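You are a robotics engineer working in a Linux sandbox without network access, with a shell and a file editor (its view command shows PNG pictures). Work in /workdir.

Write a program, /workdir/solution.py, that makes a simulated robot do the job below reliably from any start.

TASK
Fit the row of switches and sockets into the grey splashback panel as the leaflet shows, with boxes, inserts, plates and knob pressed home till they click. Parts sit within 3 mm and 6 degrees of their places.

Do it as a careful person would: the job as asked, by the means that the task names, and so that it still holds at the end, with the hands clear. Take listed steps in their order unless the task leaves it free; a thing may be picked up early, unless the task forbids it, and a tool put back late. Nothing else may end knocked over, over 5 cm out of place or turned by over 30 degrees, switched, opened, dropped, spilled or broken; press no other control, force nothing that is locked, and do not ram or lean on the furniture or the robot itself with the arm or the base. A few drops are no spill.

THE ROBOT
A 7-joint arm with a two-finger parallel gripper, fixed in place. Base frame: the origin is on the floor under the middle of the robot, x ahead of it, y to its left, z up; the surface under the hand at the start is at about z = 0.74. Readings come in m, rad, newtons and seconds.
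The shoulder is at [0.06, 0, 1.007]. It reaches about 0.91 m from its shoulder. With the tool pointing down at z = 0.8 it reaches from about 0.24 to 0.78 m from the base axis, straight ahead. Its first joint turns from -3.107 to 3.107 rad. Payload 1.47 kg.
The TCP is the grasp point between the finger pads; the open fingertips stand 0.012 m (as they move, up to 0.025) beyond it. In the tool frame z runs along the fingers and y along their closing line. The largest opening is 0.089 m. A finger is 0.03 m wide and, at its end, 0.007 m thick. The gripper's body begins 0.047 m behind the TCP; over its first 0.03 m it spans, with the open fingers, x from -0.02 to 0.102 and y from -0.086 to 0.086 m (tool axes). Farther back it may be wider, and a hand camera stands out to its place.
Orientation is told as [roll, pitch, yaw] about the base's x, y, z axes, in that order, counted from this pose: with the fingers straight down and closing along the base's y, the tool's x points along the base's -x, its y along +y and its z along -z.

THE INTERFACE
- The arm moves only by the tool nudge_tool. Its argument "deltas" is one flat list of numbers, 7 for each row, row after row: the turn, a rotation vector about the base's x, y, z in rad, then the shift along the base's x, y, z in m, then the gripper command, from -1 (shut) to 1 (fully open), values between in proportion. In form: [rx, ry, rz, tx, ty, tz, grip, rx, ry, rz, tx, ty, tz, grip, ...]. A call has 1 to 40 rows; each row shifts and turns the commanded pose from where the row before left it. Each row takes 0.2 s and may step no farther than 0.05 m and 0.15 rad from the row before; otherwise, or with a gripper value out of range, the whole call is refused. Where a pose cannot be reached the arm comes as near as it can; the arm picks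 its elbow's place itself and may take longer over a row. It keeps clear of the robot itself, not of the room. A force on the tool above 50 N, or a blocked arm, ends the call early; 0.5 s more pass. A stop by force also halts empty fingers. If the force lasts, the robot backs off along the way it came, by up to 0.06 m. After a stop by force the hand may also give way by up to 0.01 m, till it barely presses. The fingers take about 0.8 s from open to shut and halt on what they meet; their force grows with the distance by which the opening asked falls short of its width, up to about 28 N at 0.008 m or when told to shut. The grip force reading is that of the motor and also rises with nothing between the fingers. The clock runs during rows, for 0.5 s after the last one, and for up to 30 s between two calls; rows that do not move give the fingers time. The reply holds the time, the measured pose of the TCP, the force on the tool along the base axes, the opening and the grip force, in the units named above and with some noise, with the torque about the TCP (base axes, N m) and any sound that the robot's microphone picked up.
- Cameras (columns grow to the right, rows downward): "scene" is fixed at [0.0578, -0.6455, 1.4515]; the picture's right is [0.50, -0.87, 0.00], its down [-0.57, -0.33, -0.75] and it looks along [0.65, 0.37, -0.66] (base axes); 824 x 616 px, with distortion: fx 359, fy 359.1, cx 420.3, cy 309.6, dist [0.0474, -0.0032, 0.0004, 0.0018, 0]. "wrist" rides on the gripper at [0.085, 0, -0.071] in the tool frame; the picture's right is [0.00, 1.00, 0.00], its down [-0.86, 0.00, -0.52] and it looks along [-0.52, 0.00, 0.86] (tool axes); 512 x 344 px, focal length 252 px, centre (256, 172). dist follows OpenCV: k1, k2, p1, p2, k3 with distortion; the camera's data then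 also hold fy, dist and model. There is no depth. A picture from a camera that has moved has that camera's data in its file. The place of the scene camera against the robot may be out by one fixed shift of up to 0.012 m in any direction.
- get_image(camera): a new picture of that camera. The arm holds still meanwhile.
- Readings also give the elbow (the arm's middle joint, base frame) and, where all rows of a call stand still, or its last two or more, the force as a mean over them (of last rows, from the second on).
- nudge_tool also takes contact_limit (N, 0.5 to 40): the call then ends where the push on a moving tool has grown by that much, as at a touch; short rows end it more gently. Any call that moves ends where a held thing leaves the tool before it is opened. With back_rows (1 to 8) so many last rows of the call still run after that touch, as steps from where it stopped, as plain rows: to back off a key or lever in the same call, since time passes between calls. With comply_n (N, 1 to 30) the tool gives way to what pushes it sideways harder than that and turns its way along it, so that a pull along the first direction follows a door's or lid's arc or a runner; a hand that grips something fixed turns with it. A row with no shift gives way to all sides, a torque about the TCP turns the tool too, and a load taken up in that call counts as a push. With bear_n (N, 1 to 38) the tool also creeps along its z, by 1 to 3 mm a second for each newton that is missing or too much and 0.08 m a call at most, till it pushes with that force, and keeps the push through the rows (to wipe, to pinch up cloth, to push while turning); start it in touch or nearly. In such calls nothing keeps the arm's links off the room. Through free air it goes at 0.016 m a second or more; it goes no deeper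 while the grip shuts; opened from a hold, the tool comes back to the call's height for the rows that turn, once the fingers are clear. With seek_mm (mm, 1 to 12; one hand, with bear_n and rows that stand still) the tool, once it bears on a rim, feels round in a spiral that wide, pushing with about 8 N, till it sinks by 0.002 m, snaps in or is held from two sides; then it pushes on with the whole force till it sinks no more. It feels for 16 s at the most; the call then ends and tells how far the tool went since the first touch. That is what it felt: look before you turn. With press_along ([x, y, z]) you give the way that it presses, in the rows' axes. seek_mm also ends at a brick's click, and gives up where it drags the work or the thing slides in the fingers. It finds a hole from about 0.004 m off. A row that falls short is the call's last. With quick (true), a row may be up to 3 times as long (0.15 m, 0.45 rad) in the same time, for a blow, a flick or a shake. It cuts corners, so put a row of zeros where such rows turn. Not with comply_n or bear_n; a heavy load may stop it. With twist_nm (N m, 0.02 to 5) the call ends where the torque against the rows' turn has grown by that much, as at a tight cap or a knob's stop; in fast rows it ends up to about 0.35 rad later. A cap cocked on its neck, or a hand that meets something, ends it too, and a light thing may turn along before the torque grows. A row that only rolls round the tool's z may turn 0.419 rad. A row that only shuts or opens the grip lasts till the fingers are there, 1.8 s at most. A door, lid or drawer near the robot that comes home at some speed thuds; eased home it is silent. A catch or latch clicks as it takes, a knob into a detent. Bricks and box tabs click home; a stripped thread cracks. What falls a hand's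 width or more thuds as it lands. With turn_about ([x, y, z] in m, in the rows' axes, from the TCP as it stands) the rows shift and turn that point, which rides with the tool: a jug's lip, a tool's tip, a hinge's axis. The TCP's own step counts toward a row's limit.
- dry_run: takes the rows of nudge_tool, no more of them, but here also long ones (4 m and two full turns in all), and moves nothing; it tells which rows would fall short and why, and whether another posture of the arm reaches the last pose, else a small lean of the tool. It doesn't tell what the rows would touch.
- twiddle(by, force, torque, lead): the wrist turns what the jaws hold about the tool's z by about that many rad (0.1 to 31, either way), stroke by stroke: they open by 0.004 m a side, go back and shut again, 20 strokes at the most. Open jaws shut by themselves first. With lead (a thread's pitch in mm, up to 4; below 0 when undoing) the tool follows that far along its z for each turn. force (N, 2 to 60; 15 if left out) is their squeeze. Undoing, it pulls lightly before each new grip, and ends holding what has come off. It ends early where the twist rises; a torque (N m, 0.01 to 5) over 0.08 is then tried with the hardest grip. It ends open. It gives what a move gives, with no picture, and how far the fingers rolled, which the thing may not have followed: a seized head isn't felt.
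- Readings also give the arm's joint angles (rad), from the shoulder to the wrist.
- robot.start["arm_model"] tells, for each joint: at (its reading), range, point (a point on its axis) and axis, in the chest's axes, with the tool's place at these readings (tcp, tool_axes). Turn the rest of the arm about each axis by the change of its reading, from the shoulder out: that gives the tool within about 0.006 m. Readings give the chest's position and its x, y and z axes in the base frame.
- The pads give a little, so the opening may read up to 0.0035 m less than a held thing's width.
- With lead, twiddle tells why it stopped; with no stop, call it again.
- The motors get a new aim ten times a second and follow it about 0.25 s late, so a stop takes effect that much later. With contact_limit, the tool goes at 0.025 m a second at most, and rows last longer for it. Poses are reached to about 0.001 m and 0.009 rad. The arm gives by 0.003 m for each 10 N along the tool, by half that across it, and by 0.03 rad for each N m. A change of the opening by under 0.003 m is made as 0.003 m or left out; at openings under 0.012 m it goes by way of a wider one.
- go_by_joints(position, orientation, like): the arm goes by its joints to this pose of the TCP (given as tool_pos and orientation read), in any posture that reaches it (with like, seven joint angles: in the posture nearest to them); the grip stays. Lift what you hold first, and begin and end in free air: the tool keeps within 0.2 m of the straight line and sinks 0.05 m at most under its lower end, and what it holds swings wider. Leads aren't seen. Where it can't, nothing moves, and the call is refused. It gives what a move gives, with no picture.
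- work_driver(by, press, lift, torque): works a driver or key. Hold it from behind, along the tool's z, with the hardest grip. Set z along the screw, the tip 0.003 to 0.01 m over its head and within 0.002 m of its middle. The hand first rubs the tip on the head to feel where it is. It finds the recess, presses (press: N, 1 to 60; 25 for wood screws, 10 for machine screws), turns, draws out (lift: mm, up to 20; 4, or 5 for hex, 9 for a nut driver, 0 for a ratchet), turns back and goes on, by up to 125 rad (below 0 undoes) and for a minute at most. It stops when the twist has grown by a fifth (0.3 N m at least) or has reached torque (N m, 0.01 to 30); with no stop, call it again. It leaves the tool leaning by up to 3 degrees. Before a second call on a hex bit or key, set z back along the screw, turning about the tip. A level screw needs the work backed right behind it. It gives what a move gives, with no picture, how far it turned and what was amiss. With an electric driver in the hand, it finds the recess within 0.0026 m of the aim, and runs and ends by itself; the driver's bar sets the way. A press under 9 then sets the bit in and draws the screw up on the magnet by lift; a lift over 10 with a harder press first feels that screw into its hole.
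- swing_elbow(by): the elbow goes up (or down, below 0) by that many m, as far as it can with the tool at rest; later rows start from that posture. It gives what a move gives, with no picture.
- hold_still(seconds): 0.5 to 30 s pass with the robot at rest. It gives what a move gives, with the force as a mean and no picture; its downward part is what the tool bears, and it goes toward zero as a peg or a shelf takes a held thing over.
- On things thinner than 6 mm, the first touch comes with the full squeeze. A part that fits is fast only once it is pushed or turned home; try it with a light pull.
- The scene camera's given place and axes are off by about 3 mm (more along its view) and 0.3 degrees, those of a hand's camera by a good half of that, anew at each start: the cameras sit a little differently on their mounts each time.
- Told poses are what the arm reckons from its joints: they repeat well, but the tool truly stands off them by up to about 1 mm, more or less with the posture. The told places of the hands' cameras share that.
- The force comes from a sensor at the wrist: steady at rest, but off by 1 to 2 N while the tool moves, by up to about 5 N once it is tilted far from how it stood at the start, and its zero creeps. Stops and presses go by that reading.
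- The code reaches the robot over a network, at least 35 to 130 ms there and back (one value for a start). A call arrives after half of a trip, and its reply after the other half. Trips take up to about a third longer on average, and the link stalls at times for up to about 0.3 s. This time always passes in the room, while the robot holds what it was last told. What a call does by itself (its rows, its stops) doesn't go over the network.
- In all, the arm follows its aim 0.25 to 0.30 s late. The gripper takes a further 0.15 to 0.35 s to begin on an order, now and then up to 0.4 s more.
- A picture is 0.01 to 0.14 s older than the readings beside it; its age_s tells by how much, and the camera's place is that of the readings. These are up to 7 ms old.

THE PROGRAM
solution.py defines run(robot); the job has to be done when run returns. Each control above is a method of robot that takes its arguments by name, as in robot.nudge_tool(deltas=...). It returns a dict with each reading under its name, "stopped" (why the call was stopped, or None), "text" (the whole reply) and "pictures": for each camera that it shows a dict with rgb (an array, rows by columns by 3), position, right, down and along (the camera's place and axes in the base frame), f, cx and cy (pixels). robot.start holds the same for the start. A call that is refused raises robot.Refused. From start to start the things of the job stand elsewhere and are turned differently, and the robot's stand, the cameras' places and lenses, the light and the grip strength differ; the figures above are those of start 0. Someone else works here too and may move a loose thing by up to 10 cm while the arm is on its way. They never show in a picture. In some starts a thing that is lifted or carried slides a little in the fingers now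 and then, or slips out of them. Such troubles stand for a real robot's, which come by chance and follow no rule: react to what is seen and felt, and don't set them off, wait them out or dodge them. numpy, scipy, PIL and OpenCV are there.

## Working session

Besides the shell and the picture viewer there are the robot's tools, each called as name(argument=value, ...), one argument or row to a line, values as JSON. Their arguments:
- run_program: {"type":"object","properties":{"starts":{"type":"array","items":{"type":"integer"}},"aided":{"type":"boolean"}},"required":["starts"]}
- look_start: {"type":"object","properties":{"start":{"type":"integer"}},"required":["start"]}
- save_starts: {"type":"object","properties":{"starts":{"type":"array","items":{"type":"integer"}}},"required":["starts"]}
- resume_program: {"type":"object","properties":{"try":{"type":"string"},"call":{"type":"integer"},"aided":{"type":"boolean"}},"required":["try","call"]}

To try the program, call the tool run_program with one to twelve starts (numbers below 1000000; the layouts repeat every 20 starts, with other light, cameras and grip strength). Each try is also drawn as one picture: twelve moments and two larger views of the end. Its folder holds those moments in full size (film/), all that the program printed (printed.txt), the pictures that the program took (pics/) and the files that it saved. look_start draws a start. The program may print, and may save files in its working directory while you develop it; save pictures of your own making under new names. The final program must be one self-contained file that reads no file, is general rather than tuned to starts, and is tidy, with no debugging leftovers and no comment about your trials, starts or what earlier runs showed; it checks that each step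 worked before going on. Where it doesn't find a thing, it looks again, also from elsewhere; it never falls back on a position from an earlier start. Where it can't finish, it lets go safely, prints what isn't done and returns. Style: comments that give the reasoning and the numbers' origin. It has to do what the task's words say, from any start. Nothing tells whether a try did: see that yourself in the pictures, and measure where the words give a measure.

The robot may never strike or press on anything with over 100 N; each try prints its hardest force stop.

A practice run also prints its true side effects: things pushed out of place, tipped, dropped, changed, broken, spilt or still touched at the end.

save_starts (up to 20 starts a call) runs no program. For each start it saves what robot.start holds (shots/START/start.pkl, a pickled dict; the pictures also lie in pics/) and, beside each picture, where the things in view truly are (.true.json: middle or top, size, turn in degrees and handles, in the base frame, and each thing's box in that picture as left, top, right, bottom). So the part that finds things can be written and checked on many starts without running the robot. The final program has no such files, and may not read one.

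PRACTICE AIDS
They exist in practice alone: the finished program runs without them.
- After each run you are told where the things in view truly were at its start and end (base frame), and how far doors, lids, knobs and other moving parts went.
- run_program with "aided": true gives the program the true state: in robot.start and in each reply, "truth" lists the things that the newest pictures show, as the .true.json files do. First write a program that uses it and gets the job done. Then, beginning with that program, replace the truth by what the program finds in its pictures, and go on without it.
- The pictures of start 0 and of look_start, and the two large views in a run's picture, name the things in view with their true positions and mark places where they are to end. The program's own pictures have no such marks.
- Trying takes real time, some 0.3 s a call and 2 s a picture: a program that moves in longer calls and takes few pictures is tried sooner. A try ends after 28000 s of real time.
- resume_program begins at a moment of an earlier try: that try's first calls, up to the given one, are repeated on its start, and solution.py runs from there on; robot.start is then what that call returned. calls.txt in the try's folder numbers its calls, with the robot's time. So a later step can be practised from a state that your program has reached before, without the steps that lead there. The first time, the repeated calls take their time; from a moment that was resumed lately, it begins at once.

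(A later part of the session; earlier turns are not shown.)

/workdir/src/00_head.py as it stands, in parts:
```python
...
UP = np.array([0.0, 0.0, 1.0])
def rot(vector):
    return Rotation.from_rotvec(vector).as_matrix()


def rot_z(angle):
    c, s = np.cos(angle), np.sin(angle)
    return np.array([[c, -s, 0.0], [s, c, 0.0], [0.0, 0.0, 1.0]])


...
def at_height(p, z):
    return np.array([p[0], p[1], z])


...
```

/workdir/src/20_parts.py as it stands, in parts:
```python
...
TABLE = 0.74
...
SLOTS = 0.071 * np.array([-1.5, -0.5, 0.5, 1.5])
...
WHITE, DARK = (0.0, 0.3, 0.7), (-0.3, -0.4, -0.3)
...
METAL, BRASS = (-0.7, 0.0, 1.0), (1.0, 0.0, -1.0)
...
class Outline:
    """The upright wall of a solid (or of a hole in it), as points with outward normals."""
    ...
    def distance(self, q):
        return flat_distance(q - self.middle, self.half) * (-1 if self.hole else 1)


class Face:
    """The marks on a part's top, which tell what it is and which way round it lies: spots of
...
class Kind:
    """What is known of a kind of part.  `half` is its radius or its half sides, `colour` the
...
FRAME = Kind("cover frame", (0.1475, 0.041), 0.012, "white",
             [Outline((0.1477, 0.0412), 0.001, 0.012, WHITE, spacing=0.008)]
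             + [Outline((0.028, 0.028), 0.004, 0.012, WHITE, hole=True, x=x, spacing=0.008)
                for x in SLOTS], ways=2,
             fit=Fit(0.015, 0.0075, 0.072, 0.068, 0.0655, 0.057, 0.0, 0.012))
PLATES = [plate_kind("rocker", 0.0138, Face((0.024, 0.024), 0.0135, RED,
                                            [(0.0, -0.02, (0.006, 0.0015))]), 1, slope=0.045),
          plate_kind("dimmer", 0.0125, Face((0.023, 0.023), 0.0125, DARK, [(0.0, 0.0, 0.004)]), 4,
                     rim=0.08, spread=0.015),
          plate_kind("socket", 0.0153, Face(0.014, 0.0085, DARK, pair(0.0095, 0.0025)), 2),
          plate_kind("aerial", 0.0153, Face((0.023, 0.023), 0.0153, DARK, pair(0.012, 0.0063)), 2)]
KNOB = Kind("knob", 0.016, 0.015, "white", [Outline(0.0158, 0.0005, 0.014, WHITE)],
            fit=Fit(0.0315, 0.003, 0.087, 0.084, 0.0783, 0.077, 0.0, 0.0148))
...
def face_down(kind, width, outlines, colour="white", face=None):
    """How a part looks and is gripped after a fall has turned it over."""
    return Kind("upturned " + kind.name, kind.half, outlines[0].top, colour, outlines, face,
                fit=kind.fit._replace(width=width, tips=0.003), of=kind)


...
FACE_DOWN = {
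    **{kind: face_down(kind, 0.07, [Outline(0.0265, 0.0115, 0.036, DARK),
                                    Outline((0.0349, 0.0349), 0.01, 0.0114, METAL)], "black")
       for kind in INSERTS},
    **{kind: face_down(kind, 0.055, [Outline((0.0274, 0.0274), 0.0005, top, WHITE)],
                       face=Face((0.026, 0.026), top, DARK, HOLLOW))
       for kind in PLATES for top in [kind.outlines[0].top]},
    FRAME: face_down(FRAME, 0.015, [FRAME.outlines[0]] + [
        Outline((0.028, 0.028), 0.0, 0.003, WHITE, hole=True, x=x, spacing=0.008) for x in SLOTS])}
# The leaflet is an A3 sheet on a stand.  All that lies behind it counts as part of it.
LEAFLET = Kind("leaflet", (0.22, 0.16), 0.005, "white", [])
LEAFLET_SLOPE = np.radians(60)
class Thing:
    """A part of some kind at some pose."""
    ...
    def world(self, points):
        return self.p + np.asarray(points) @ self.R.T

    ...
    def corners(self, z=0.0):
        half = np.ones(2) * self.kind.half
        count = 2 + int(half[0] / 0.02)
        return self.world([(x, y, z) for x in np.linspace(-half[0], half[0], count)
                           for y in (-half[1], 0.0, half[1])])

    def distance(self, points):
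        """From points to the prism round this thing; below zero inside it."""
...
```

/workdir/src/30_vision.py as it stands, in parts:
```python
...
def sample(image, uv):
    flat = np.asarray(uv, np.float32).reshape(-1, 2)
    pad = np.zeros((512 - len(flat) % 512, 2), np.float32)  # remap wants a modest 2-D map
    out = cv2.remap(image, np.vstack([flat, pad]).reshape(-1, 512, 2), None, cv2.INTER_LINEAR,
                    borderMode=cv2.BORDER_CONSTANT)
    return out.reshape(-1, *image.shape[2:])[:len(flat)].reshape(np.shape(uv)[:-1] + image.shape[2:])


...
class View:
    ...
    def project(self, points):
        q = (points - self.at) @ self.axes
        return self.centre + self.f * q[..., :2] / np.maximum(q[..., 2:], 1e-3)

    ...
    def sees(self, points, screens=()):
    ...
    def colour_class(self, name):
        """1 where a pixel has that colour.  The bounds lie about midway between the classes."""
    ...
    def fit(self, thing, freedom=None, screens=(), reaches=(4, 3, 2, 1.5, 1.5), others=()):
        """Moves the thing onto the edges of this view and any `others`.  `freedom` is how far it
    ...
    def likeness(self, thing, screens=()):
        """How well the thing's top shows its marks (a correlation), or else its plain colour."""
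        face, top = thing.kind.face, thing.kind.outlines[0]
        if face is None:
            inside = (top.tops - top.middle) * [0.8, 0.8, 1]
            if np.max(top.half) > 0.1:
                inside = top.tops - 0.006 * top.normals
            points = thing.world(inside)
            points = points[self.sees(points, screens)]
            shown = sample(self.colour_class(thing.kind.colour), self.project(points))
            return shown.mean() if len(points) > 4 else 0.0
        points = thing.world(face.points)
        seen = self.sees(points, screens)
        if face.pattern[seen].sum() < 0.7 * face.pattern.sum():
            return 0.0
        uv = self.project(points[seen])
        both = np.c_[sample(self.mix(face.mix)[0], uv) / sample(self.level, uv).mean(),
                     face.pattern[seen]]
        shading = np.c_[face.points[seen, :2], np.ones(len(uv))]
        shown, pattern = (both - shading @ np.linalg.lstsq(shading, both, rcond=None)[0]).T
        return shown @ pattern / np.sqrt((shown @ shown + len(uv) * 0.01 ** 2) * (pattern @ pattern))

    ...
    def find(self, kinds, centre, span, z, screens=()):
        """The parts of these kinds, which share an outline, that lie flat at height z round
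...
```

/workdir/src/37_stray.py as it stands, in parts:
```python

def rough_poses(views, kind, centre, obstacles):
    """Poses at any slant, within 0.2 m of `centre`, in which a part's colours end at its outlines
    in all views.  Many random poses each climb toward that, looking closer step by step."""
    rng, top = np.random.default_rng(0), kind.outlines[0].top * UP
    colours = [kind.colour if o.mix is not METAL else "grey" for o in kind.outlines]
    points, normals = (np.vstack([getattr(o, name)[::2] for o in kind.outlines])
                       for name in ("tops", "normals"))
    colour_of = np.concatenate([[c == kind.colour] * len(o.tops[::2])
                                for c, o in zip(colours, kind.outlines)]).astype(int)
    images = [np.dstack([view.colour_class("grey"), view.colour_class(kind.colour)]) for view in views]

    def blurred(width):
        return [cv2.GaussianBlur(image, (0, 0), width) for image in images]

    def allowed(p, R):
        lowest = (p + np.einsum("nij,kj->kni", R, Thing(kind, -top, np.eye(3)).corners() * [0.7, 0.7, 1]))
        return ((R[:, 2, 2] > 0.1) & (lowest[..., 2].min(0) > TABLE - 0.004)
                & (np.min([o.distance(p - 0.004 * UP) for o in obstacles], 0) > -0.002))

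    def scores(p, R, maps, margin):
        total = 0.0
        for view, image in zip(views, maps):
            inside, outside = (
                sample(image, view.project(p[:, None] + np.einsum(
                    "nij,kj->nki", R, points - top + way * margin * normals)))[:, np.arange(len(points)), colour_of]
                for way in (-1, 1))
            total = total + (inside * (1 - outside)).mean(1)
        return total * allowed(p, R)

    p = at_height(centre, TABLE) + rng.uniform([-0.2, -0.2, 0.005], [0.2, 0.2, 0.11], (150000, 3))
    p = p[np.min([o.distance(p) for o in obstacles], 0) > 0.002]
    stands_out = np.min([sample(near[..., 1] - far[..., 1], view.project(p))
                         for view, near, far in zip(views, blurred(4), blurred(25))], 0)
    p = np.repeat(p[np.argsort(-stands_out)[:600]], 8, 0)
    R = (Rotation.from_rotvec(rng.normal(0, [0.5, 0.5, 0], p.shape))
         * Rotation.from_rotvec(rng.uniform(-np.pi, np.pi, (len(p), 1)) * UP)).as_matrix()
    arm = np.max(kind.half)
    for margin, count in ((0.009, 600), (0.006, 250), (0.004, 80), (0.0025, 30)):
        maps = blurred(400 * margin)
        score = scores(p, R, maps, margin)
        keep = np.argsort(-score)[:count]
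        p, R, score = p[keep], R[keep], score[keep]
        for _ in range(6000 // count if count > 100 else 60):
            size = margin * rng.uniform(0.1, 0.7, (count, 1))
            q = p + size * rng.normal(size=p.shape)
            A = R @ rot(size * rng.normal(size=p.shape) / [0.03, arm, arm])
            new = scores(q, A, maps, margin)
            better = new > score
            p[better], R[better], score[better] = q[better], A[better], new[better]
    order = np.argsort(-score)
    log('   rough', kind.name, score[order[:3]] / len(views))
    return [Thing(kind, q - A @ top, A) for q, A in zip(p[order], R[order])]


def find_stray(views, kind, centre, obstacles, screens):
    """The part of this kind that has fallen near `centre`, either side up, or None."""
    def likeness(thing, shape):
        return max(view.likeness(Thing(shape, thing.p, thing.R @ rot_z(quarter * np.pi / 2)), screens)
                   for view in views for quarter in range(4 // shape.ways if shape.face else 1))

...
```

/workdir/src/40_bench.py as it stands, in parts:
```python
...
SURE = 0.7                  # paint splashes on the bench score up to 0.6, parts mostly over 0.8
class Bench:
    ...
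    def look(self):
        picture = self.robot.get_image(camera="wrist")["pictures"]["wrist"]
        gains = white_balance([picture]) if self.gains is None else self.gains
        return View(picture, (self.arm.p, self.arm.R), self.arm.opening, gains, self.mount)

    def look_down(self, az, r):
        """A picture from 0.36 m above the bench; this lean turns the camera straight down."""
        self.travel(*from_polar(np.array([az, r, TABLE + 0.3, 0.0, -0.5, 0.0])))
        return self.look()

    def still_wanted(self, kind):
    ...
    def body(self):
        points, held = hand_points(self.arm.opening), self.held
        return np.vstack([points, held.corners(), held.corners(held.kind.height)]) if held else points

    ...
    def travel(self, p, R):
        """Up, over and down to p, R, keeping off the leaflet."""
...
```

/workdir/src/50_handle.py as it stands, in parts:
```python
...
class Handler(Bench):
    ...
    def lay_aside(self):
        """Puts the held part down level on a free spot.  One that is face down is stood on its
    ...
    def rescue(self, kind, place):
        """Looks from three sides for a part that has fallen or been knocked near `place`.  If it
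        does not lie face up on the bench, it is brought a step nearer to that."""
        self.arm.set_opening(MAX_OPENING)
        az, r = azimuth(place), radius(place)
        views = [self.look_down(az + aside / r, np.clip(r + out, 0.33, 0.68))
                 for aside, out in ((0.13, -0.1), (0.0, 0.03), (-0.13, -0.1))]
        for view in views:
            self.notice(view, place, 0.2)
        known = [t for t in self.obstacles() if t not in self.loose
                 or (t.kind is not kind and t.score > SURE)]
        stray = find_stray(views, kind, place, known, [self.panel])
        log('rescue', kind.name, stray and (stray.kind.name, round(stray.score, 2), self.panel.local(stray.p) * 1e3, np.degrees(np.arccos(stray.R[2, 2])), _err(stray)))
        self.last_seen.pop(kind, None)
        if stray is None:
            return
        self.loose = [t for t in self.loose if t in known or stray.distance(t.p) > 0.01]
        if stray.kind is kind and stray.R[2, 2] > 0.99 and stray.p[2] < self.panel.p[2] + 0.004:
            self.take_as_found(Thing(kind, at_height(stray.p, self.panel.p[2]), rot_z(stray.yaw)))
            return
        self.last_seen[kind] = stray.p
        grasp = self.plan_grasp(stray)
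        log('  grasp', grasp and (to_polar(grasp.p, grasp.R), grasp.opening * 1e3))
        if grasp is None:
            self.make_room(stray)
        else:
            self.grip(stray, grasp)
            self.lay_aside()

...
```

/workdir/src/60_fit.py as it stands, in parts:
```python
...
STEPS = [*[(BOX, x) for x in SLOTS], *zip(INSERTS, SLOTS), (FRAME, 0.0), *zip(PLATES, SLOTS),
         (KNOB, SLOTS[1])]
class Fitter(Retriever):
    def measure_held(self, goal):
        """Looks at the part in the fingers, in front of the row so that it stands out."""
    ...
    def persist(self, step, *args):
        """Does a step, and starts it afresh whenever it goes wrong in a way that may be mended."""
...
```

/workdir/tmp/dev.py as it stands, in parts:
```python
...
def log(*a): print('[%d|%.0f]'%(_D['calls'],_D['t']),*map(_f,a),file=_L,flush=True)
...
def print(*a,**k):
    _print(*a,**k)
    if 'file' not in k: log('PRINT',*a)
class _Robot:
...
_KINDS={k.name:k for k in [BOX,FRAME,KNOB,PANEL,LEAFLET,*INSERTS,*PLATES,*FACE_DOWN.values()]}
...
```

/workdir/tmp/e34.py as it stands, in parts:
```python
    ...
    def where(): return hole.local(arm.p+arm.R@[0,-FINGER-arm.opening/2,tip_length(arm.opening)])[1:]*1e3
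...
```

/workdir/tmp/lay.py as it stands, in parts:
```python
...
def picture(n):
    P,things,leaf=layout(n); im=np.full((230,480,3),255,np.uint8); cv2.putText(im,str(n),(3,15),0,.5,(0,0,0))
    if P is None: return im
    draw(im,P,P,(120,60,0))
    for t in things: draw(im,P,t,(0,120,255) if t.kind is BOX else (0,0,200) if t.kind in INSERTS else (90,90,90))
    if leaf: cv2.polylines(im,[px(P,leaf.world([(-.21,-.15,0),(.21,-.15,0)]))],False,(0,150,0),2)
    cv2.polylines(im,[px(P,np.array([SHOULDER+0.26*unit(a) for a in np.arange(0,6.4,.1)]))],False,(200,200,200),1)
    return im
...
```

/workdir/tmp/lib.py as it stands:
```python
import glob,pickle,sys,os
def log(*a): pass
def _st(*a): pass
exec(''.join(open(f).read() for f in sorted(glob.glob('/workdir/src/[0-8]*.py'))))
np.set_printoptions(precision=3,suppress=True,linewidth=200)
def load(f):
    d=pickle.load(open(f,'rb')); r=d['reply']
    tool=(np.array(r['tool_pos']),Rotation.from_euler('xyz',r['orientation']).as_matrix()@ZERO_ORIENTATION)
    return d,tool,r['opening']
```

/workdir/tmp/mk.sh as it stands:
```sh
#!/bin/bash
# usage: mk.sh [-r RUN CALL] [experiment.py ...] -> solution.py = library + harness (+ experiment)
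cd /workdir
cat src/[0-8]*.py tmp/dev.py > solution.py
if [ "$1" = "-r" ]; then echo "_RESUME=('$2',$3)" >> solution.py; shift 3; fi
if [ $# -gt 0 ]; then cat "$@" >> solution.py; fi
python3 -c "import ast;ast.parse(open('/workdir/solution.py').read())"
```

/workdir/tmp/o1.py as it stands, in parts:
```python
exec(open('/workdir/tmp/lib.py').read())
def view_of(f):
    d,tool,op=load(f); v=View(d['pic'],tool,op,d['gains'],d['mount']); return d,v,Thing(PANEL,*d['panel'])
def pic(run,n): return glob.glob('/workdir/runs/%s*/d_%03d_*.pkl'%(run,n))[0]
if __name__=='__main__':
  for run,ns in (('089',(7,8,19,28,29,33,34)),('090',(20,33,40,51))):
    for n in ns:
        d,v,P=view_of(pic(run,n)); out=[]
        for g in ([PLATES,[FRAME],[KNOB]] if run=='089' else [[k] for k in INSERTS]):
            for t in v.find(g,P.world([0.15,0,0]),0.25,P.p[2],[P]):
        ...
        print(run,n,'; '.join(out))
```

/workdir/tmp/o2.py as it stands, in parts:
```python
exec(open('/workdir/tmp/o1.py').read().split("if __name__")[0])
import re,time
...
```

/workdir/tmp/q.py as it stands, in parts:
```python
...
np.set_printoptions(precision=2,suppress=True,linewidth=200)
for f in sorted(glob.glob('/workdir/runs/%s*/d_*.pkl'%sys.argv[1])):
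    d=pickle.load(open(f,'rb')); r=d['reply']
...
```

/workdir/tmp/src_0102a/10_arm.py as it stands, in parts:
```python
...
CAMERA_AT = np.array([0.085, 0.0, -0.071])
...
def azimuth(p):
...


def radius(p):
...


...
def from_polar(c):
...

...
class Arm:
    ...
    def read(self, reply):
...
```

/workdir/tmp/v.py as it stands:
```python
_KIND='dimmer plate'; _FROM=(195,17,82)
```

```bash
cd /workdir && tmp/L "" . 260
```

```text
[404|764]    rough dimmer plate [0.6 0.6 0.6]
[404|764]    fine dimmer plate m0.96 l0.42 [ 670.5 -240.8  752.1] tilt 24
[404|764]    rough upturned dimmer plate [0.6 0.6 0.6]
[404|764]    fine upturned dimmer plate m0.96 l0.58 [ 670.5 -240.8  752.1] tilt 24
[404|764] rescue dimmer plate ('upturned dimmer plate', np.float64(0.79), array([220.2,  52.4,  11.6]), np.float64(23.948640317085964), 'true-est [-1.2  0.5 -0.8] yaw -0.3 tilt 156')
[404|764]   grasp (array([-0.4,  0.7,  0.8,  0.1,  0.1, -0.4]), 71.00000000000001)
[408|778]   grip 56.4 F [-0.5 -0.1 -0.1] q [-0.3  1.  -0.3  1.1  0.4  1.2  0.2]
[410|786]   set down at [279.9  60.4   0. ] polar [-0.5  0.7  0.8  0.9 -0.5  1. ] q [-1.   0.9  0.3  1.6  1.1  0.8 -2.2] F [ 0.6  0.9 -0.1]
[424|809]    rough dimmer plate [0.7 0.7 0.7]
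[424|809]    fine dimmer plate m0.88 l0.97 [ 648. -321.  742.] tilt 2
[424|809]    rough upturned dimmer plate [0.7 0.7 0.7]
[424|809]    fine upturned dimmer plate m0.87 l0.00 [ 648.  -321.1  741.9] tilt 2
[424|809] rescue dimmer plate ('dimmer plate', 0.88, array([300.4,  30.1,   1.4]), np.float64(2.353006885079929), 'true-est [-1.1 -0.2 -2.2] yaw 0.5 tilt 0')
[426|816] approach #7 dimmer plate score 1.00 true-est [-1.4 -0.5 -0.8] yaw 0.3 tilt 0 r 0.67 lean 0.00 twist -0.57 open 71 upright 3.8s
[430|824]   grip 54.7 F [-0.5 -0.4  0. ] q [-0.3  1.  -0.4  1.2  0.3  1.   0.4]
[430|824] FETCHED
[432|829]   match 0.8077 0.8077
[432|829]   held #8 True shift [-0.5  1.3  0.2] turn [1.6 1.1 1.3] true-est [-0.5 -0.8 -0.8] yaw 0.2 tilt 0 open 54.7
[434|834]   set down at [-199.8 -160.3    0. ] polar [ 0.4  0.4  0.8 -0.  -0.  -0. ] q [ 0.4  0.3  0.1  2.4 -0.   0.5  0.1] F [-0.6 -0.3  0.1]
```

```bash
cd /workdir && tmp/R 089_start218 506 "cover frame" 0 -35 99
```

```text
(no output)
```

resume_program(
  try="089_start218",
  call=506,
  aided=true,
)

```text
start 218: the program ran to its end; ended at 1071 s after 62 calls; force stops 0; side effects: none; picture: runs/095_start218/film.png
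truly, at the start (base frame, m): cover frame middle [0.468, -0.005, 0.746], turned 91.0 degrees; flush box middle [0.611, 0.307, 0.758], turned 40.0 degrees; flush box middle [0.471, 0.479, 0.758], turned -177.0 degrees; flush box middle [0.753, 0.243, 0.758], turned -81.0 degrees; flush box middle [0.441, 0.212, 0.758], turned -179.0 degrees; red light switch insert middle [0.693, -0.438, 0.758], turned 43.0 degrees; blue dimmer insert middle [0.522, -0.419, 0.766], turned 86.0 degrees; black socket insert middle [0.662, -0.554, 0.758], turned 150.0 degrees; green aerial insert middle [0.498, -0.307, 0.758], turned -38.0 degrees; rocker plate middle [0.505, -0.555, 0.748], turned -118.0 degrees; dimmer plate middle [0.609, -0.07, 0.746], turned -10.0 degrees; socket plate middle [0.714, -0.244, 0.748], turned 140.0 degrees; aerial plate middle [0.719, -0.049, 0.748], turned 1.0 degrees; dimmer knob middle [0.467, -0.201, 0.747], turned 101.0 degrees
truly, at the end (base frame, m):
```

```bash
cd /workdir && tmp/L "" . 260
```

```text
[512|944]    rough cover frame [0.4 0.4 0.4]
[512|944]    fine cover frame m0.83 l1.00 [417.1  -4.6 738.1] tilt 4
[512|944]    rough upturned cover frame [0.4 0.4 0.4]
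[512|944]    fine upturned cover frame m0.79 l1.00 [417.5  -4.4 740.3] tilt 0
[512|944] rescue cover frame ('cover frame', 0.79, array([ -15.7, -201.3,   -2.5]), np.float64(4.135284389005544), 'no truth')
[514|955] approach cover frame NOT THERE
[534|995] survey 39s [('knob', 0.24), ('cover', 0.73), ('knob', 0.42), ('knob', 0.46), ('knob', 0.56), ('knob', 0.47), ('knob', 0.23), ('rocke', 0.86), ('knob', 0.59), ('knob', 0.36)]
[538|1004] approach cover frame NOT THERE
[544|1013]    rough cover frame [0.5 0.4 0.4]
[544|1013]    fine cover frame m0.91 l1.00 [417.9  -4.8 741.3] tilt 3
[544|1013]    rough upturned cover frame [0.5 0.5 0.5]
[544|1013]    fine upturned cover frame m0.90 l1.00 [417.9  -4.7 744.3] tilt 2
[544|1013] rescue cover frame ('cover frame', 0.89, array([ -15.5, -200.5,    0.7]), np.float64(2.5354687188938825), 'no truth')
[546|1024] approach cover frame NOT THERE
[566|1064] survey 38s [('knob', 0.42), ('knob', 0.38), ('knob', 0.41), ('cover', 0.58), ('knob', 0.26), ('knob', 0.38), ('knob', 0.4), ('knob', 0.38), ('knob', 0.44), ('knob', 0.23), ('knob', 0.47), ('knob', 0.46), ('knob', 0.4), ('rocke', 0.87), ('knob', 0.48
[568|1070] approach cover frame NOT THERE
[568|1070] GAVE UP the cover frame is not to be found
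```

```bash
cd /workdir && cat tmp/pp.py; ls runs/095_start218/d_* | head -8; python3 tmp/pp.py 095 2 1 2 3 4
```

```text
import sys,glob,pickle,numpy as np,cv2
# usage: pp.py RUN cols n n n -> tmp/pp.png
ims=[]
for n in sys.argv[3:]:
    f=glob.glob('/workdir/runs/%s*/d_%03d_*.pkl'%(sys.argv[1],int(n)))[0]
    im=pickle.load(open(f,'rb'))['pic']['rgb'][...,::-1].copy()
    cv2.putText(im,f.split('/')[-1][2:-4],(5,18),0,0.55,(0,255,255),1); ims.append(im)
c=int(sys.argv[2])
while len(ims)%c: ims.append(ims[0]*0)
cv2.imwrite('/workdir/tmp/pp.png',np.vstack([np.hstack(ims[i:i+c]) for i in range(0,len(ims),c)]))
runs/095_start218/d_001_rescue.pkl
runs/095_start218/d_002_rescue.pkl
runs/095_start218/d_003_rescue.pkl
runs/095_start218/d_004_approach.pkl
runs/095_start218/d_005_survey.pkl
runs/095_start218/d_006_survey.pkl
runs/095_start218/d_007_survey.pkl
runs/095_start218/d_008_survey.pkl
```

View /workdir/tmp/pp.png

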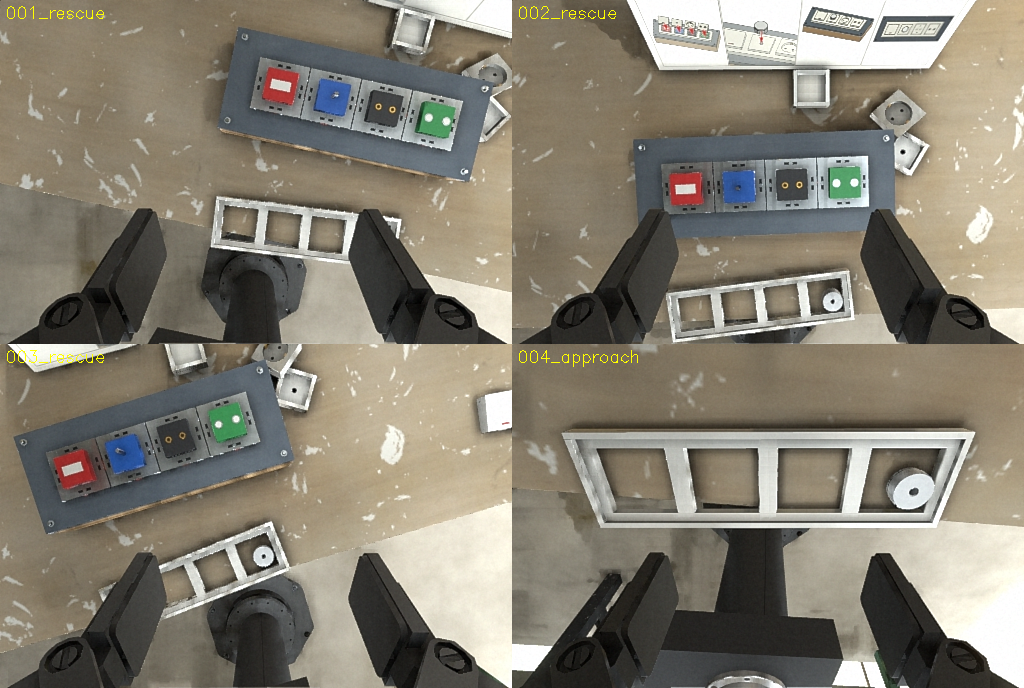

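```bash
cd /workdir && cat > tmp/o4.py <<'EOF'
exec(open('/workdir/tmp/o1.py').read().split("\nif __name__")[0])
K=Kind('k',0.016,0.015,'white',KNOB.outlines,Face(0.011,0.015,DARK,[(0,0,0.003)]))
tiles=[]
fs=[f for r in ('095','082_start210','082_start218','038_start105','038_start108') for f in sorted(glob.glob('/workdir/runs/%s*/d_*.pkl'%r))]
for f in fs:
    d,v,P=view_of(f) if pickle.load(open(f,'rb'))['panel'] and pickle.load(open(f,'rb'))['gains'] is not None else (None,None,None)
    if d is None or d['held']: continue
    tr=[t for t in d['truth'] or [] if 'knob' in t['name']]
    c=np.array(tr[0]['centre']) if tr else (np.array([0.428,-0.112,0.747]) if '095' in f else None)
    if c is None or c[2]>0.76: continue
    if not v.sees(c[None],[P])[0]: continue
    T=v.find([KNOB],c,0.03,P.p[2],[P])
    if not T: print(f[-40:],'none'); continue
    t=T[0]; l=v.likeness(Thing(K,t.p,t.R)); print(f[-40:],'dist %.2f m%.2f l%.2f dot %.2f'%(np.linalg.norm(v.at-t.p),t.match,t.likeness,l))
    u=v.project(t.p+0.01*UP).astype(int); s=int(0.03*252/np.linalg.norm(v.at-t.p))
    M=np.array([[50/s,0,50-50/s*u[0]],[0,50/s,50-50/s*u[1]]],float); tiles.append(cv2.warpAffine(v.picture['rgb'][...,::-1].copy(),M,(100,100),flags=cv2.INTER_CUBIC))
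while len(tiles)%12: tiles.append(tiles[0]*0)
cv2.imwrite('/workdir/tmp/pp.png',np.vstack([np.hstack(tiles[i:i+12]) for i in range(0,len(tiles),12)]))
print(from_polar(np.array([0,0.5,TABLE+0.3,0,-0.5,0]))[1]@CAMERA_AT)
EOF
python3 tmp/o4.py | awk '{print $1,$2,$3,$4,$5,$6,$7}' | sed 's/.*runs\///' | tail -70
```

```text
095_start218/d_002_rescue.pkl dist 0.48 m0.91 l1.00 dot 0.93
095_start218/d_003_rescue.pkl dist 0.41 m1.00 l1.00 dot 0.94
095_start218/d_004_approach.pkl dist 0.24 m1.00 l1.00 dot 0.93
095_start218/d_006_survey.pkl dist 0.42 m0.88 l1.00 dot 0.94
095_start218/d_015_approach.pkl dist 0.24 m1.00 l1.00 dot 0.93
095_start218/d_016_approach.pkl dist 0.25 m1.00 l1.00 dot 0.90
095_start218/d_017_rescue.pkl dist 0.47 m0.94 l1.00 dot 0.96
095_start218/d_018_rescue.pkl dist 0.43 m0.69 l1.00 dot 0.95
095_start218/d_019_rescue.pkl dist 0.41 m1.00 l1.00 dot 0.90
095_start218/d_020_approach.pkl dist 0.24 m1.00 l1.00 dot 0.88
095_start218/d_022_survey.pkl dist 0.48 m1.00 l1.00 dot 0.94
095_start218/d_023_survey.pkl dist 0.46 m0.88 l1.00 dot 0.90
095_start218/d_031_approach.pkl dist 0.25 m1.00 l1.00 dot 0.90
082_start210/d_008_survey.pkl dist 0.47 m0.97 l1.00 dot 0.44
082_start210/d_009_survey.pkl dist 0.46 m0.69 l1.00 dot 0.35
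082_start210/d_016_survey.pkl dist 0.42 m0.81 l1.00 dot -0.11
082_start210/d_017_survey.pkl dist 0.44 m1.00 l1.00 dot 0.02
082_start210/d_038_survey.pkl dist 0.52 m0.97 l1.00 dot 0.29
082_start210/d_045_survey.pkl dist 0.48 m0.59 l1.00 dot -0.10
082_start210/d_046_survey.pkl dist 0.41 m1.00 l1.00 dot -0.41
082_start210/d_050_approach.pkl dist 0.26 m0.97 l1.00 dot -0.06
082_start210/d_054_approach.pkl dist 0.25 m1.00 l1.00 dot -0.10
082_start210/d_063_approach.pkl dist 0.22 m0.91 l1.00 dot 0.05
082_start210/d_064_approach.pkl dist 0.21 m0.75 l1.00 dot -0.01
082_start218/d_009_survey.pkl dist 0.41 m0.97 l1.00 dot 0.17
082_start218/d_016_survey.pkl dist 0.47 m0.88 l1.00 dot -0.09
082_start218/d_025_look_around.pkl dist 0.49 m0.97 l1.00 dot 0.27
082_start218/d_028_view_into.pkl dist 0.25 m0.62 l1.00 dot -0.03
082_start218/d_036_approach.pkl dist 0.40 m0.84 l1.00 dot -0.28
082_start218/d_038_approach.pkl dist 0.34 m0.88 l1.00 dot 0.22
082_start218/d_041_approach.pkl dist 0.39 m0.99 l1.00 dot -0.09
082_start218/d_043_approach.pkl dist 0.29 m1.00 l1.00 dot 0.04
082_start218/d_045_approach.pkl dist 0.29 m0.76 l1.00 dot 0.05
082_start218/d_047_approach.pkl dist 0.45 m0.87 l1.00 dot -0.12
082_start218/d_049_approach.pkl dist 0.35 m0.91 l1.00 dot 0.11
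082_start218/d_051_approach.pkl dist 0.38 m0.73 l1.00 dot 0.00
082_start218/d_055_approach.pkl dist 0.21 m0.97 l1.00 dot -0.10
[0.041 0. 0.103]    
```

View /workdir/tmp/pp.png

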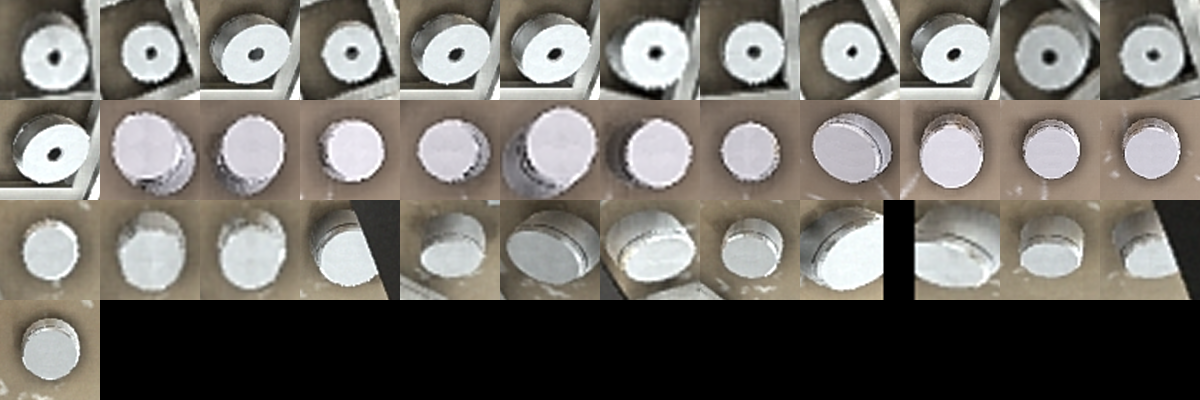

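```bash
cd /workdir && python3 - <<'EOF'
def sub(p,a,b):
    s=open(p).read(); assert s.count(a)==1,(p,a,s.count(a)); open(p,'w').write(s.replace(a,b))
sub('src/20_parts.py','''    FRAME: face_down(FRAME, 0.015, [FRAME.outlines[0]] + [
        Outline((0.028, 0.028), 0.0, 0.003, WHITE, hole=True, x=x, spacing=0.008) for x in SLOTS])}''',
'''    FRAME: face_down(FRAME, 0.015, [FRAME.outlines[0]] + [
        Outline((0.028, 0.028), 0.0, 0.003, WHITE, hole=True, x=x, spacing=0.008) for x in SLOTS]),
    KNOB: face_down(KNOB, 0.0315, KNOB.outlines,
                    face=Face(0.011, 0.015, DARK, [(0.0, 0.0, 0.003)]))}''')
sub('src/30_vision.py','''        if face is None:
            inside =''','''        if thing.kind is KNOB and self.likeness(Thing(FACE_DOWN[KNOB], thing.p, thing.R)) > 0.65:
            return 0.0          # that is the hole in its underside
        if face is None:
            inside =''')
sub('src/40_bench.py','''    def look_down(self, az, r):
        """A picture from 0.36 m above the bench; this lean turns the camera straight down."""
        self.travel(*from_polar(np.array([az, r, TABLE + 0.3, 0.0, -0.5, 0.0])))
        return self.look()
''','''    def look_down(self, az, r, height=0.3):
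        """A picture with the hand leaning so that the camera, 0.1 m higher, looks straight down."""
        p, R = from_polar(np.array([az, r, TABLE + height, 0.0, -0.5, 0.0]))
        while self.leaflet and self.leaflet.distance(p + self.body() @ R.T).min() < 0.01:
            p = p + 0.02 * UP
        self.travel(p, R)
        return self.look()
''')
open('src/37_stray.py','w').write('''

def rough_poses(views, kind, centre, obstacles):
    """Poses at any slant, within 0.2 m of `centre`, in which a part's colours end at its outlines
    in all views; best first.  Many random poses each climb toward that, first on blurred
    pictures and then on ever sharper ones."""
    rng, top = np.random.default_rng(0), kind.outlines[0].top * UP
    points = np.vstack([o.tops[::2] for o in kind.outlines]) - top
    normals = np.vstack([o.normals[::2] for o in kind.outlines])
    metal = np.concatenate([np.full(len(o.tops[::2]), o.mix is METAL) for o in kind.outlines])
    underside = Thing(kind, -top, np.eye(3)).corners() * [0.7, 0.7, 1.0]
    images = [np.dstack([view.colour_class(kind.colour), view.colour_class("grey")])
              for view in views]

    def blurred(width):
        return [cv2.GaussianBlur(image, (0, 0), width) for image in images]

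    def placed(p, R, points):
        return p[:, None] + np.einsum("nij,kj->nki", R, points)

    def free(p):
        return np.min([o.distance(p) for o in obstacles], 0) > 0.002

    def scores(p, R, maps, margin):
        total = 0.0
        for view, image in zip(views, maps):
            inside, outside = (sample(image, view.project(placed(p, R, points + way * normals)))
                               for way in (-margin, margin))
            ends = inside * (1 - outside)
            total = total + np.where(metal, ends[..., 1], ends[..., 0]).mean(1)
        above_bench = placed(p, R, underside)[..., 2].min(1) > TABLE - 0.004
        return total * (free(p) & above_bench & (R[:, 2, 2] > 0.1))

    # The middle of its top is where its colour stands out in all views.
    p = at_height(centre, TABLE) + rng.uniform([-0.2, -0.2, 0.005], [0.2, 0.2, 0.11], (150000, 3))
    p = p[free(p)]
    stands_out = np.min([sample(near[..., 0] - far[..., 0], view.project(p))
                         for view, near, far in zip(views, blurred(4), blurred(25))], 0)
    p = np.repeat(p[np.argsort(-stands_out)[:600]], 8, 0)
    R = rot(rng.normal(0, [0.5, 0.5, 0], p.shape)) @ rot(rng.uniform(-np.pi, np.pi, (len(p), 1)) * UP)
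    levers = [0.03, np.max(kind.half), np.max(kind.half)]
    for margin, count, rounds in ((0.009, 600, 10), (0.006, 250, 24), (0.004, 80, 60),
                                  (0.0025, 30, 60)):
        maps = blurred(400 * margin)
        score = scores(p, R, maps, margin)
        keep = np.argsort(-score)[:count]
        p, R, score = p[keep], R[keep], score[keep]
        for _ in range(rounds):
            size = margin * rng.uniform(0.1, 0.7, (count, 1))
            q = p + size * rng.normal(size=p.shape)
            turned = R @ rot(size * rng.normal(size=p.shape) / levers)
            new = scores(q, turned, maps, margin)
            better = new > score
            p[better], R[better], score[better] = q[better], turned[better], new[better]
    return [Thing(kind, p[i] - R[i] @ top, R[i]) for i in np.argsort(-score)]


def best_fit(views, guesses, screens):
    """Fits parts that may lie at any slant to the views; gives the best, or None if it is poor."""

    def likeness(thing, kind):
        return max(view.likeness(Thing(kind, thing.p, thing.R @ rot_z(quarter * np.pi / 2)), screens)
                   for view in views for quarter in range(4 // kind.ways if kind.face else 1))

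    for thing in guesses:
        for freedom in (0.004, 0.002):
            views[0].fit(thing, [freedom] * 3 + [30 * freedom] * 3, screens, others=views[1:])
        thing.likeness = likeness(thing, thing.kind)
        if thing.kind.face_up in PLATES and any(likeness(thing, other) > thing.likeness
                                                for other in PLATES):
            thing.likeness = 0.0
    for k in {t.kind for t in guesses}: b = max([t for t in guesses if t.kind is k], key=lambda t: t.score); log('   fine', k.name, 'm%.2f l%.2f' % (b.match, b.likeness), b.p * 1e3, 'tilt %.0f' % np.degrees(np.arccos(b.R[2, 2])))
    best = max(guesses, key=lambda thing: thing.score)
    return best if best.score > 0.35 else None


def either_side_up(thing):
    """Guesses for a part whose top has been found, but which may be the other way up."""
    top = thing.world(thing.kind.outlines[0].top * UP)
    return [Thing(kind, top - kind.outlines[0].top * thing.R[:, 2], thing.R)
            for kind in (thing.kind.face_up, FACE_DOWN.get(thing.kind.face_up)) if kind]
''')
sub('src/50_handle.py','''        stray = find_stray(views, kind, place, known, [self.panel])
''','''        guesses = [thing for shape in (kind, FACE_DOWN.get(kind)) if shape
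                   for thing in rough_poses(views, shape, place, known)[:8]]
        stray = best_fit(views, guesses, [self.panel])
        if stray:       # from close by it shows better which side is up
            az, r = azimuth(stray.p), radius(stray.p)
            views = [self.look_down(az + aside / r, np.clip(r - 0.06, 0.3, 0.68),
                                    stray.p[2] - TABLE + 0.14) for aside in (0.06, -0.06)]
            stray = best_fit(views, either_side_up(stray) + [t for t in guesses if stray.distance(t.p) < 0.01],
                             [self.panel])
''')
EOF
tmp/R 089_start218 506 "cover frame" 0 -35 99
```

```text
(no output)
```

resume_program(
  try="089_start218",
  call=506,
  aided=true,
)

```text
start 218: the program ran to its end; ended at 1046 s after 48 calls; force stops 0; side effects: none; picture: runs/096_start218/film.png
truly, at the start (base frame, m): cover frame middle [0.468, -0.005, 0.746], turned 91.0 degrees; flush box middle [0.611, 0.307, 0.758], turned 40.0 degrees; flush box middle [0.471, 0.479, 0.758], turned -177.0 degrees; flush box middle [0.753, 0.243, 0.758], turned -81.0 degrees; flush box middle [0.441, 0.212, 0.758], turned -179.0 degrees; red light switch insert middle [0.693, -0.438, 0.758], turned 43.0 degrees; blue dimmer insert middle [0.522, -0.419, 0.766], turned 86.0 degrees; black socket insert middle [0.662, -0.554, 0.758], turned 150.0 degrees; green aerial insert middle [0.498, -0.307, 0.758], turned -38.0 degrees; rocker plate middle [0.505, -0.555, 0.748], turned -118.0 degrees; dimmer plate middle [0.609, -0.07, 0.746], turned -10.0 degrees; socket plate middle [0.714, -0.244, 0.748], turned 140.0 degrees; aerial plate middle [0.719, -0.049, 0.748], turned 1.0 degrees; dimmer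 knob middle [0.467, -0.201, 0.747], turned 101.0 degrees
truly, at the end (base frame, m): cover frame middle [0.517, 0.34, 0.746], turned -51.0 degrees; red light switch insert middle [0.618, 0.087, 0.793], turned 90.0 degrees; blue dimmer insert middle [0.618, 0.016, 0.801], turned 90.0 degrees; black socket insert middle [0.618, -0.055, 0.793], turned -90.0 degrees; green aerial insert middle [0.618, -0.126, 0.793], turned -90.0 degrees; rocker plate middle [0.533, -0.536, 0.748], turned -97.0 degrees; dimmer plate middle [0.657, -0.239, 0.746], turned 148.0 degrees; socket plate middle [0.714, -0.226, 0.755], turned 129.0 degrees; aerial plate middle [0.76, -0.095, 0.748], turned 178.0 degrees; dimmer knob middle [0.436, -0.117, 0.747], turned 35.0 degrees
```

```bash
cd /workdir && tmp/L "" . 260
```

```text
[512|944]    fine cover frame m0.84 l1.00 [417.9  -4.4 740.6] tilt 0
[512|944]    fine upturned cover frame m0.80 l1.00 [418.4  -4.3 743.5] tilt 4
[516|956]    fine cover frame m0.78 l1.00 [418.1  -4.4 740.4] tilt 0
[516|956]    fine upturned cover frame m0.86 l1.00 [418.2  -4.4 740.6] tilt 0
[516|956] rescue cover frame ('upturned cover frame', 0.86, array([ -15.9, -200.2,    0. ]), np.float64(0.06545717706134295), 'no truth')
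[516|956]   grasp (array([-0. ,  0.4,  0.8,  0.2, -0.5, -2.7]), 31.0)
[520|968]   grip 16.0 F [-0.2  0.4  3.8] q [ 1.6 -0.5 -1.7  3.   0.4 -0.4  2. ]
[522|977]   set down at [-299.8 -120.5    0. ] polar [ 0.6  0.5  0.8 -0.9 -0.5 -1.1] q [-1.2 -0.9  2.1  2.3 -0.7  0.4  2.2] F [ 0.   0.7 -0.3]
[538|1005]    fine cover frame m0.85 l1.00 [452.  300.  741.1] tilt 0
[538|1005]    fine upturned cover frame m0.73 l1.00 [451.8 300.1 749.6] tilt 2
[542|1017]    fine cover frame m0.96 l1.00 [452.2 299.8 740.9] tilt 0
[542|1017]    fine upturned cover frame m0.67 l1.00 [452.1 299.8 745.6] tilt 0
[542|1017] rescue cover frame ('cover frame', 0.94, array([-320.1, -166.7,    0.4]), np.float64(0.40668461435852443), 'true-est [-1.2 -0.1 -0.9] yaw 0.2 tilt 0')
[544|1022] approach #11 cover frame score 0.99 true-est [-0.7 -0.7 -0.5] yaw 0.2 tilt 0 r 0.49 lean 0.00 twist -1.11 open 31 upright 4.9s
[548|1031]   grip 14.8 F [-0.2  0.4 -0.1] q [ 0.8  0.4 -0.1  2.1  0.1  0.6  1.1]
[548|1031] FETCHED
[550|1036]   match 0.8440 0.8440
[550|1036]   held #12 True shift [-0.5  0.6 -0.3] turn [-0.2 -1.8  1.3] true-est [-0.2 -0.6 -0.3] yaw 0.2 tilt 0 open 14.8
[552|1043]   set down at [-359.8 -100.5    0. ] polar [ 0.6  0.6  0.8 -0.  -0.   0. ] q [ 0.6  0.6 -0.   1.8  0.   0.7 -0. ] F [-0.3 -0.2 -0.2]
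```

```bash
cd /workdir && cat > tmp/e43.py <<'EOF'
def run(robot):
    j=Fitter(_Robot(robot))
    for t in j.loose:
        if t.score>SURE: j.last_seen[t.kind]=t.p
    for name,at in _JOBS:
        kind=_KINDS[name]; log('=====',name)
        x=[x for k,x in STEPS if k is kind][0]; goal=Thing(kind,j.panel.world([x,0,kind.fit.seat]),j.panel.R)
        j.loose=[t for t in j.loose if t.kind is not kind]
        j.last_seen[kind]=j.panel.world(np.array([*at,50])/1e3)
        try:
            j.persist(j.fetch,goal); log('FETCHED'); j.measure_held(goal); j.lay_aside()
        except Trouble as e: log('GAVE UP',e)
        except Exception: log(traceback.format_exc())
EOF
cat > tmp/R <<'EOF'
#!/bin/bash
# usage: R run call "[(kind,(x,y)),...]"
cd /workdir; echo "_JOBS=$3" > tmp/v.py; tmp/mk.sh -r $1 $2 tmp/v.py tmp/e43.py
EOF
tmp/R 089_start218 506 "[('cover frame',(0,-35)),('knob',(96,-112)),('socket plate',(197,81)),('aerial plate',(66,29)),('dimmer plate',(195,17))]"
```

```text
(no output)
```

resume_program(
  try="089_start218",
  call=506,
  aided=true,
)

```text
start 218: the program ran to its end; ended at 1406 s after 235 calls; force stops 0; side effects: none; picture: runs/097_start218/film.png
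truly, at the start (base frame, m): cover frame middle [0.468, -0.005, 0.746], turned 91.0 degrees; flush box middle [0.611, 0.307, 0.758], turned 40.0 degrees; flush box middle [0.471, 0.479, 0.758], turned -177.0 degrees; flush box middle [0.753, 0.243, 0.758], turned -81.0 degrees; flush box middle [0.441, 0.212, 0.758], turned -179.0 degrees; red light switch insert middle [0.693, -0.438, 0.758], turned 43.0 degrees; blue dimmer insert middle [0.522, -0.419, 0.766], turned 86.0 degrees; black socket insert middle [0.662, -0.554, 0.758], turned 150.0 degrees; green aerial insert middle [0.498, -0.307, 0.758], turned -38.0 degrees; rocker plate middle [0.505, -0.555, 0.748], turned -118.0 degrees; dimmer plate middle [0.609, -0.07, 0.746], turned -10.0 degrees; socket plate middle [0.714, -0.244, 0.748], turned 140.0 degrees; aerial plate middle [0.719, -0.049, 0.748], turned 1.0 degrees; dimmer knob middle [0.467, -0.201, 0.747], turned 101.0 degrees
truly, at the end (base frame, m): cover frame middle [0.518, 0.34, 0.746], turned -51.0 degrees; red light switch insert middle [0.618, 0.087, 0.793], turned 90.0 degrees; blue dimmer insert middle [0.618, 0.016, 0.801], turned 90.0 degrees; black socket insert middle [0.618, -0.055, 0.793], turned -90.0 degrees; green aerial insert middle [0.618, -0.126, 0.793], turned -90.0 degrees; rocker plate middle [0.533, -0.536, 0.748], turned -97.0 degrees; dimmer plate middle [0.457, 0.18, 0.746], turned 23.0 degrees; socket plate middle [0.478, -0.08, 0.748], turned -94.0 degrees; aerial plate middle [0.76, -0.095, 0.748], turned 178.0 degrees; dimmer knob middle [0.478, 0.02, 0.747], turned 161.0 degrees
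```

```bash
cd /workdir && tmp/L "" . 230 | sed -n '/== knob/,$p'
```

```text
[554|1046] ===== knob
[561|1056]    fine upturned knob m0.81 l0.97 [ 435.3 -117.   742.4] tilt 2
[561|1056]    fine knob m0.80 l0.00 [ 435.3 -117.   742.5] tilt 2
[565|1063]    fine upturned knob m0.97 l0.98 [ 435.  -117.4  741.2] tilt 1
[565|1063]    fine knob m0.95 l0.00 [ 435.2 -117.3  741.1] tilt 1
[565|1063] rescue knob ('upturned knob', 0.97, array([  97.1, -183.3,    0.7]), np.float64(0.8768377302940926), 'true-est [-1.4 -0.1 -1.2] yaw 0.0 tilt 180')
[565|1063]   grasp (array([-0.3,  0.4,  0.8,  0.4,  0.4, -0.7]), 47.5)
[569|1074]   grip 31.6 F [ 0.2  0.5 -0.1] q [ 0.1  0.5 -0.6  2.   0.6  1.3  0.2]
[571|1082]   set down at [ 100.2 -139.8    0. ] polar [-0.4  0.4  0.8  1.   0.1  1.6] q [-0.5  0.6 -0.2  2.   1.   1.4 -2.7] F [ 1.   1.2 -0.4]
[585|1106]    fine upturned knob m0.84 l0.31 [ 463.6 -148.1  738.4] tilt 3
[585|1106]    fine knob m0.84 l1.00 [ 463.3 -148.   738.7] tilt 5
[589|1113]    fine upturned knob m0.98 l0.03 [ 463.1 -147.3  738.8] tilt 3
[589|1113]    fine knob m0.98 l1.00 [ 463.2 -147.3  738.4] tilt 3
[589|1113] rescue knob ('knob', 0.98, array([ 127. , -155. ,   -2.1]), np.float64(2.5418555184338314), 'true-est [-0.7 -0.2  1.1] yaw 0.0 tilt 0')
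[591|1115] approach #23 knob score 0.97 true-est [-1.2 -1.  -1. ] yaw 0.0 tilt 0 r 0.43 lean 0.00 twist -0.00 open 48 upright 2.4s
[595|1124]   grip 30.4 F [-0.3 -0.1 -0.3] q [-0.1  0.2 -0.2  2.4  0.1  0.5 -0.1]
[595|1124] FETCHED
[597|1127]   match 0.8125 0.6562
[597|1127]   held #24 True shift [-2.3  0.9  1.5] turn [-12.1 -83.4  -1.7] true-est [-1.1  1.1  1.2] yaw 0.0 tilt 0 open 30.4
[599|1131]   set down at [ -39.8 -140.1    0. ] polar [ 0.   0.4  0.8 -0.  -0.1 -0. ] q [ 0.1  0.2 -0.   2.5  0.   0.3  0. ] F [-0.3  0.   0.3]
[601|1134] ===== socket plate
[608|1142]    fine socket plate m0.86 l0.00 [ 657.  -240.   738.3] tilt 2
[608|1142]    fine upturned socket plate m0.86 l0.59 [ 657.  -240.   738.3] tilt 2
[612|1151]    fine socket plate m0.90 l0.00 [ 657.1 -239.7  737.6] tilt 2
[612|1151]    fine upturned socket plate m0.91 l0.62 [ 657.1 -239.7  737.6] tilt 2
[612|1151] rescue socket plate ('upturned socket plate', np.float64(0.81), array([219. ,  39. ,  -2.9]), np.float64(1.8649013012155744), 'true-est [-13.9  57.1   9.7] yaw -19.2 tilt 15')
[612|1151]   grasp (array([-0.4,  0.6,  0.8,  0.6, -0.1, -1.7]), 71.00000000000001)
[616|1162]   grip 54.7 F [0.2 1.1 2.5] q [-0.5  0.9 -0.1  1.4  0.8  1.   1. ]
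[618|1172]   set down at [280.    0.4   0. ] polar [-0.5  0.6  0.8  1.   0.   1.6] q [-1.1  1.2  0.4  1.1  0.6  1.4 -2.1] F [ 1.   1.4 -0.5]
[632|1197]    fine socket plate m0.95 l0.16 [ 700.2 -231.6  741.2] tilt 1
[632|1197]    fine upturned socket plate m0.95 l0.78 [ 700.2 -231.6  741.2] tilt 1
[636|1205]    fine socket plate m0.92 l0.00 [ 700.2 -231.6  740.4] tilt 0
[636|1205]    fine upturned socket plate m0.93 l0.80 [ 700.2 -231.6  740.5] tilt 0
[636|1205] rescue socket plate ('upturned socket plate', 0.93, array([210.9,  82.1,  -0.1]), np.float64(0.16815172327420727), 'true-est [-0.6 -0.2 -0.1] yaw 0.3 tilt 180')
[636|1205]   grasp (array([-0.4,  0.7,  0.8,  0.6, -0. , -1.6]), 71.00000000000001)
[640|1216]   grip 57.3 F [-0.1  0.9  2.2] q [-0.5  1.1  0.   1.   0.6  1.2  1.2]
[642|1224]   set down at [239.9  80.4   0. ] polar [-0.4  0.7  0.8  0.9 -0.5  1. ] q [-1.2  1.   0.7  1.6  0.7  0.6 -2. ] F [ 0.5  1.3 -0.3]
[656|1248]    fine socket plate m0.85 l0.84 [ 666.2 -278.5  741.4] tilt 3
[656|1248]    fine upturned socket plate m0.85 l0.00 [ 666.2 -278.5  741.4] tilt 3
[660|1256]    fine socket plate m0.92 l0.88 [ 666.3 -278.5  741.3] tilt 1
[660|1256]    fine upturned socket plate m0.92 l0.00 [ 666.3 -278.5  741.3] tilt 1
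[660|1256] rescue socket plate ('socket plate', 0.92, array([257.9,  48.4,   0.8]), np.float64(1.3821989814787219), 'true-est [-1.3  0.6 -1. ] yaw -0.1 tilt 0')
[662|1260] approach #40 socket plate score 1.00 true-est [-1.  -0.1 -0.2] yaw -0.3 tilt 0 r 0.67 lean 0.00 twist 1.08 open 71 upright 2.8s
[666|1268]   grip 54.5 F [-0.4  0.2  2. ] q [-0.6  0.9  0.2  1.2 -0.2  1.  -1. ]
[666|1268] FETCHED
[668|1272]   match 0.8077 0.8077
[668|1272]   held #41 True shift [0.1 0.9 0.3] turn [ 2.2 -2.5  0.2] true-est [-1.1  0.   0.6] yaw 0.0 tilt 0 open 54.5
[670|1276]   set down at [  60.2 -139.9    0. ] polar [-0.2  0.4  0.8 -0.  -0.   0.1] q [-0.4  0.2  0.2  2.4 -0.1  0.5 -0.1] F [-0.3  0.   0. ]
[672|1279] ===== aerial plate
[679|1287]    fine upturned aerial plate m0.74 l0.00 [478.  -80.5 740. ] tilt 0
[679|1287]    fine aerial plate m0.74 l0.00 [478.  -80.5 740. ] tilt 0
[679|1287] rescue aerial plate None
[699|1327] survey 36s [('knob', 0.16), ('knob', 0.23), ('knob', 0.42), ('cover', 0.99), ('knob', 0.34), ('knob', 0.61), ('socke', 0.88), ('knob', 0.24), ('dimme', 0.98), ('rocke', 0.85), ('knob', 0.59), ('knob', 0.47)]
[719|1365] survey 32s [('knob', 0.16), ('knob', 0.42), ('knob', 0.43), ('cover', 0.97), ('knob', 0.38), ('knob', 0.66), ('socke', 0.88), ('knob', 0.27), ('knob', 0.5), ('knob', 0.28), ('dimme', 0.98), ('rocke', 0.9)]
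[719|1365] GAVE UP the aerial plate is not to be found
[719|1365] ===== dimmer plate
[725|1376]    fine upturned dimmer plate m0.83 l0.00 [ 600.8 -333.7  740.6] tilt 1
[725|1376]    fine dimmer plate m0.83 l0.98 [ 600.8 -333.7  740.6] tilt 1
[729|1383]    fine upturned dimmer plate m0.89 l0.00 [ 600.6 -333.4  741.2] tilt 1
[729|1383]    fine dimmer plate m0.89 l0.96 [ 600.6 -333.4  741.2] tilt 1
[729|1383] rescue dimmer plate ('dimmer plate', 0.89, array([312.9, -17.3,   0.6]), np.float64(1.1701261787939103), 'true-est [-0.3  0.3 -1.4] yaw 0.1 tilt 0')
[731|1386] approach #70 dimmer plate score 1.00 true-est [-0.7 -0.4 -0.8] yaw 0.4 tilt 0 r 0.64 lean 0.00 twist 0.04 open 71 upright 1.8s
[735|1393]   grip 54.5 F [-0.9  0.  -0.3] q [-0.7  0.8  0.2  1.5 -0.1  0.9  0. ]
[735|1393] FETCHED
[737|1398]   match 0.8654 0.8654
[737|1398]   held #71 True shift [-0.9  0.8  0.2] turn [-1.6  0.2  0.1] true-est [-0.5  0.  -0.7] yaw 0.3 tilt 0 open 54.5
[739|1404]   set down at [-199.8 -160.3    0. ] polar [ 0.4  0.4  0.8  0.   0.  -0. ] q [-0.2  0.3  0.6  2.4 -0.3  0.5  0.3] F [-0.4  0.4  0.5]
```

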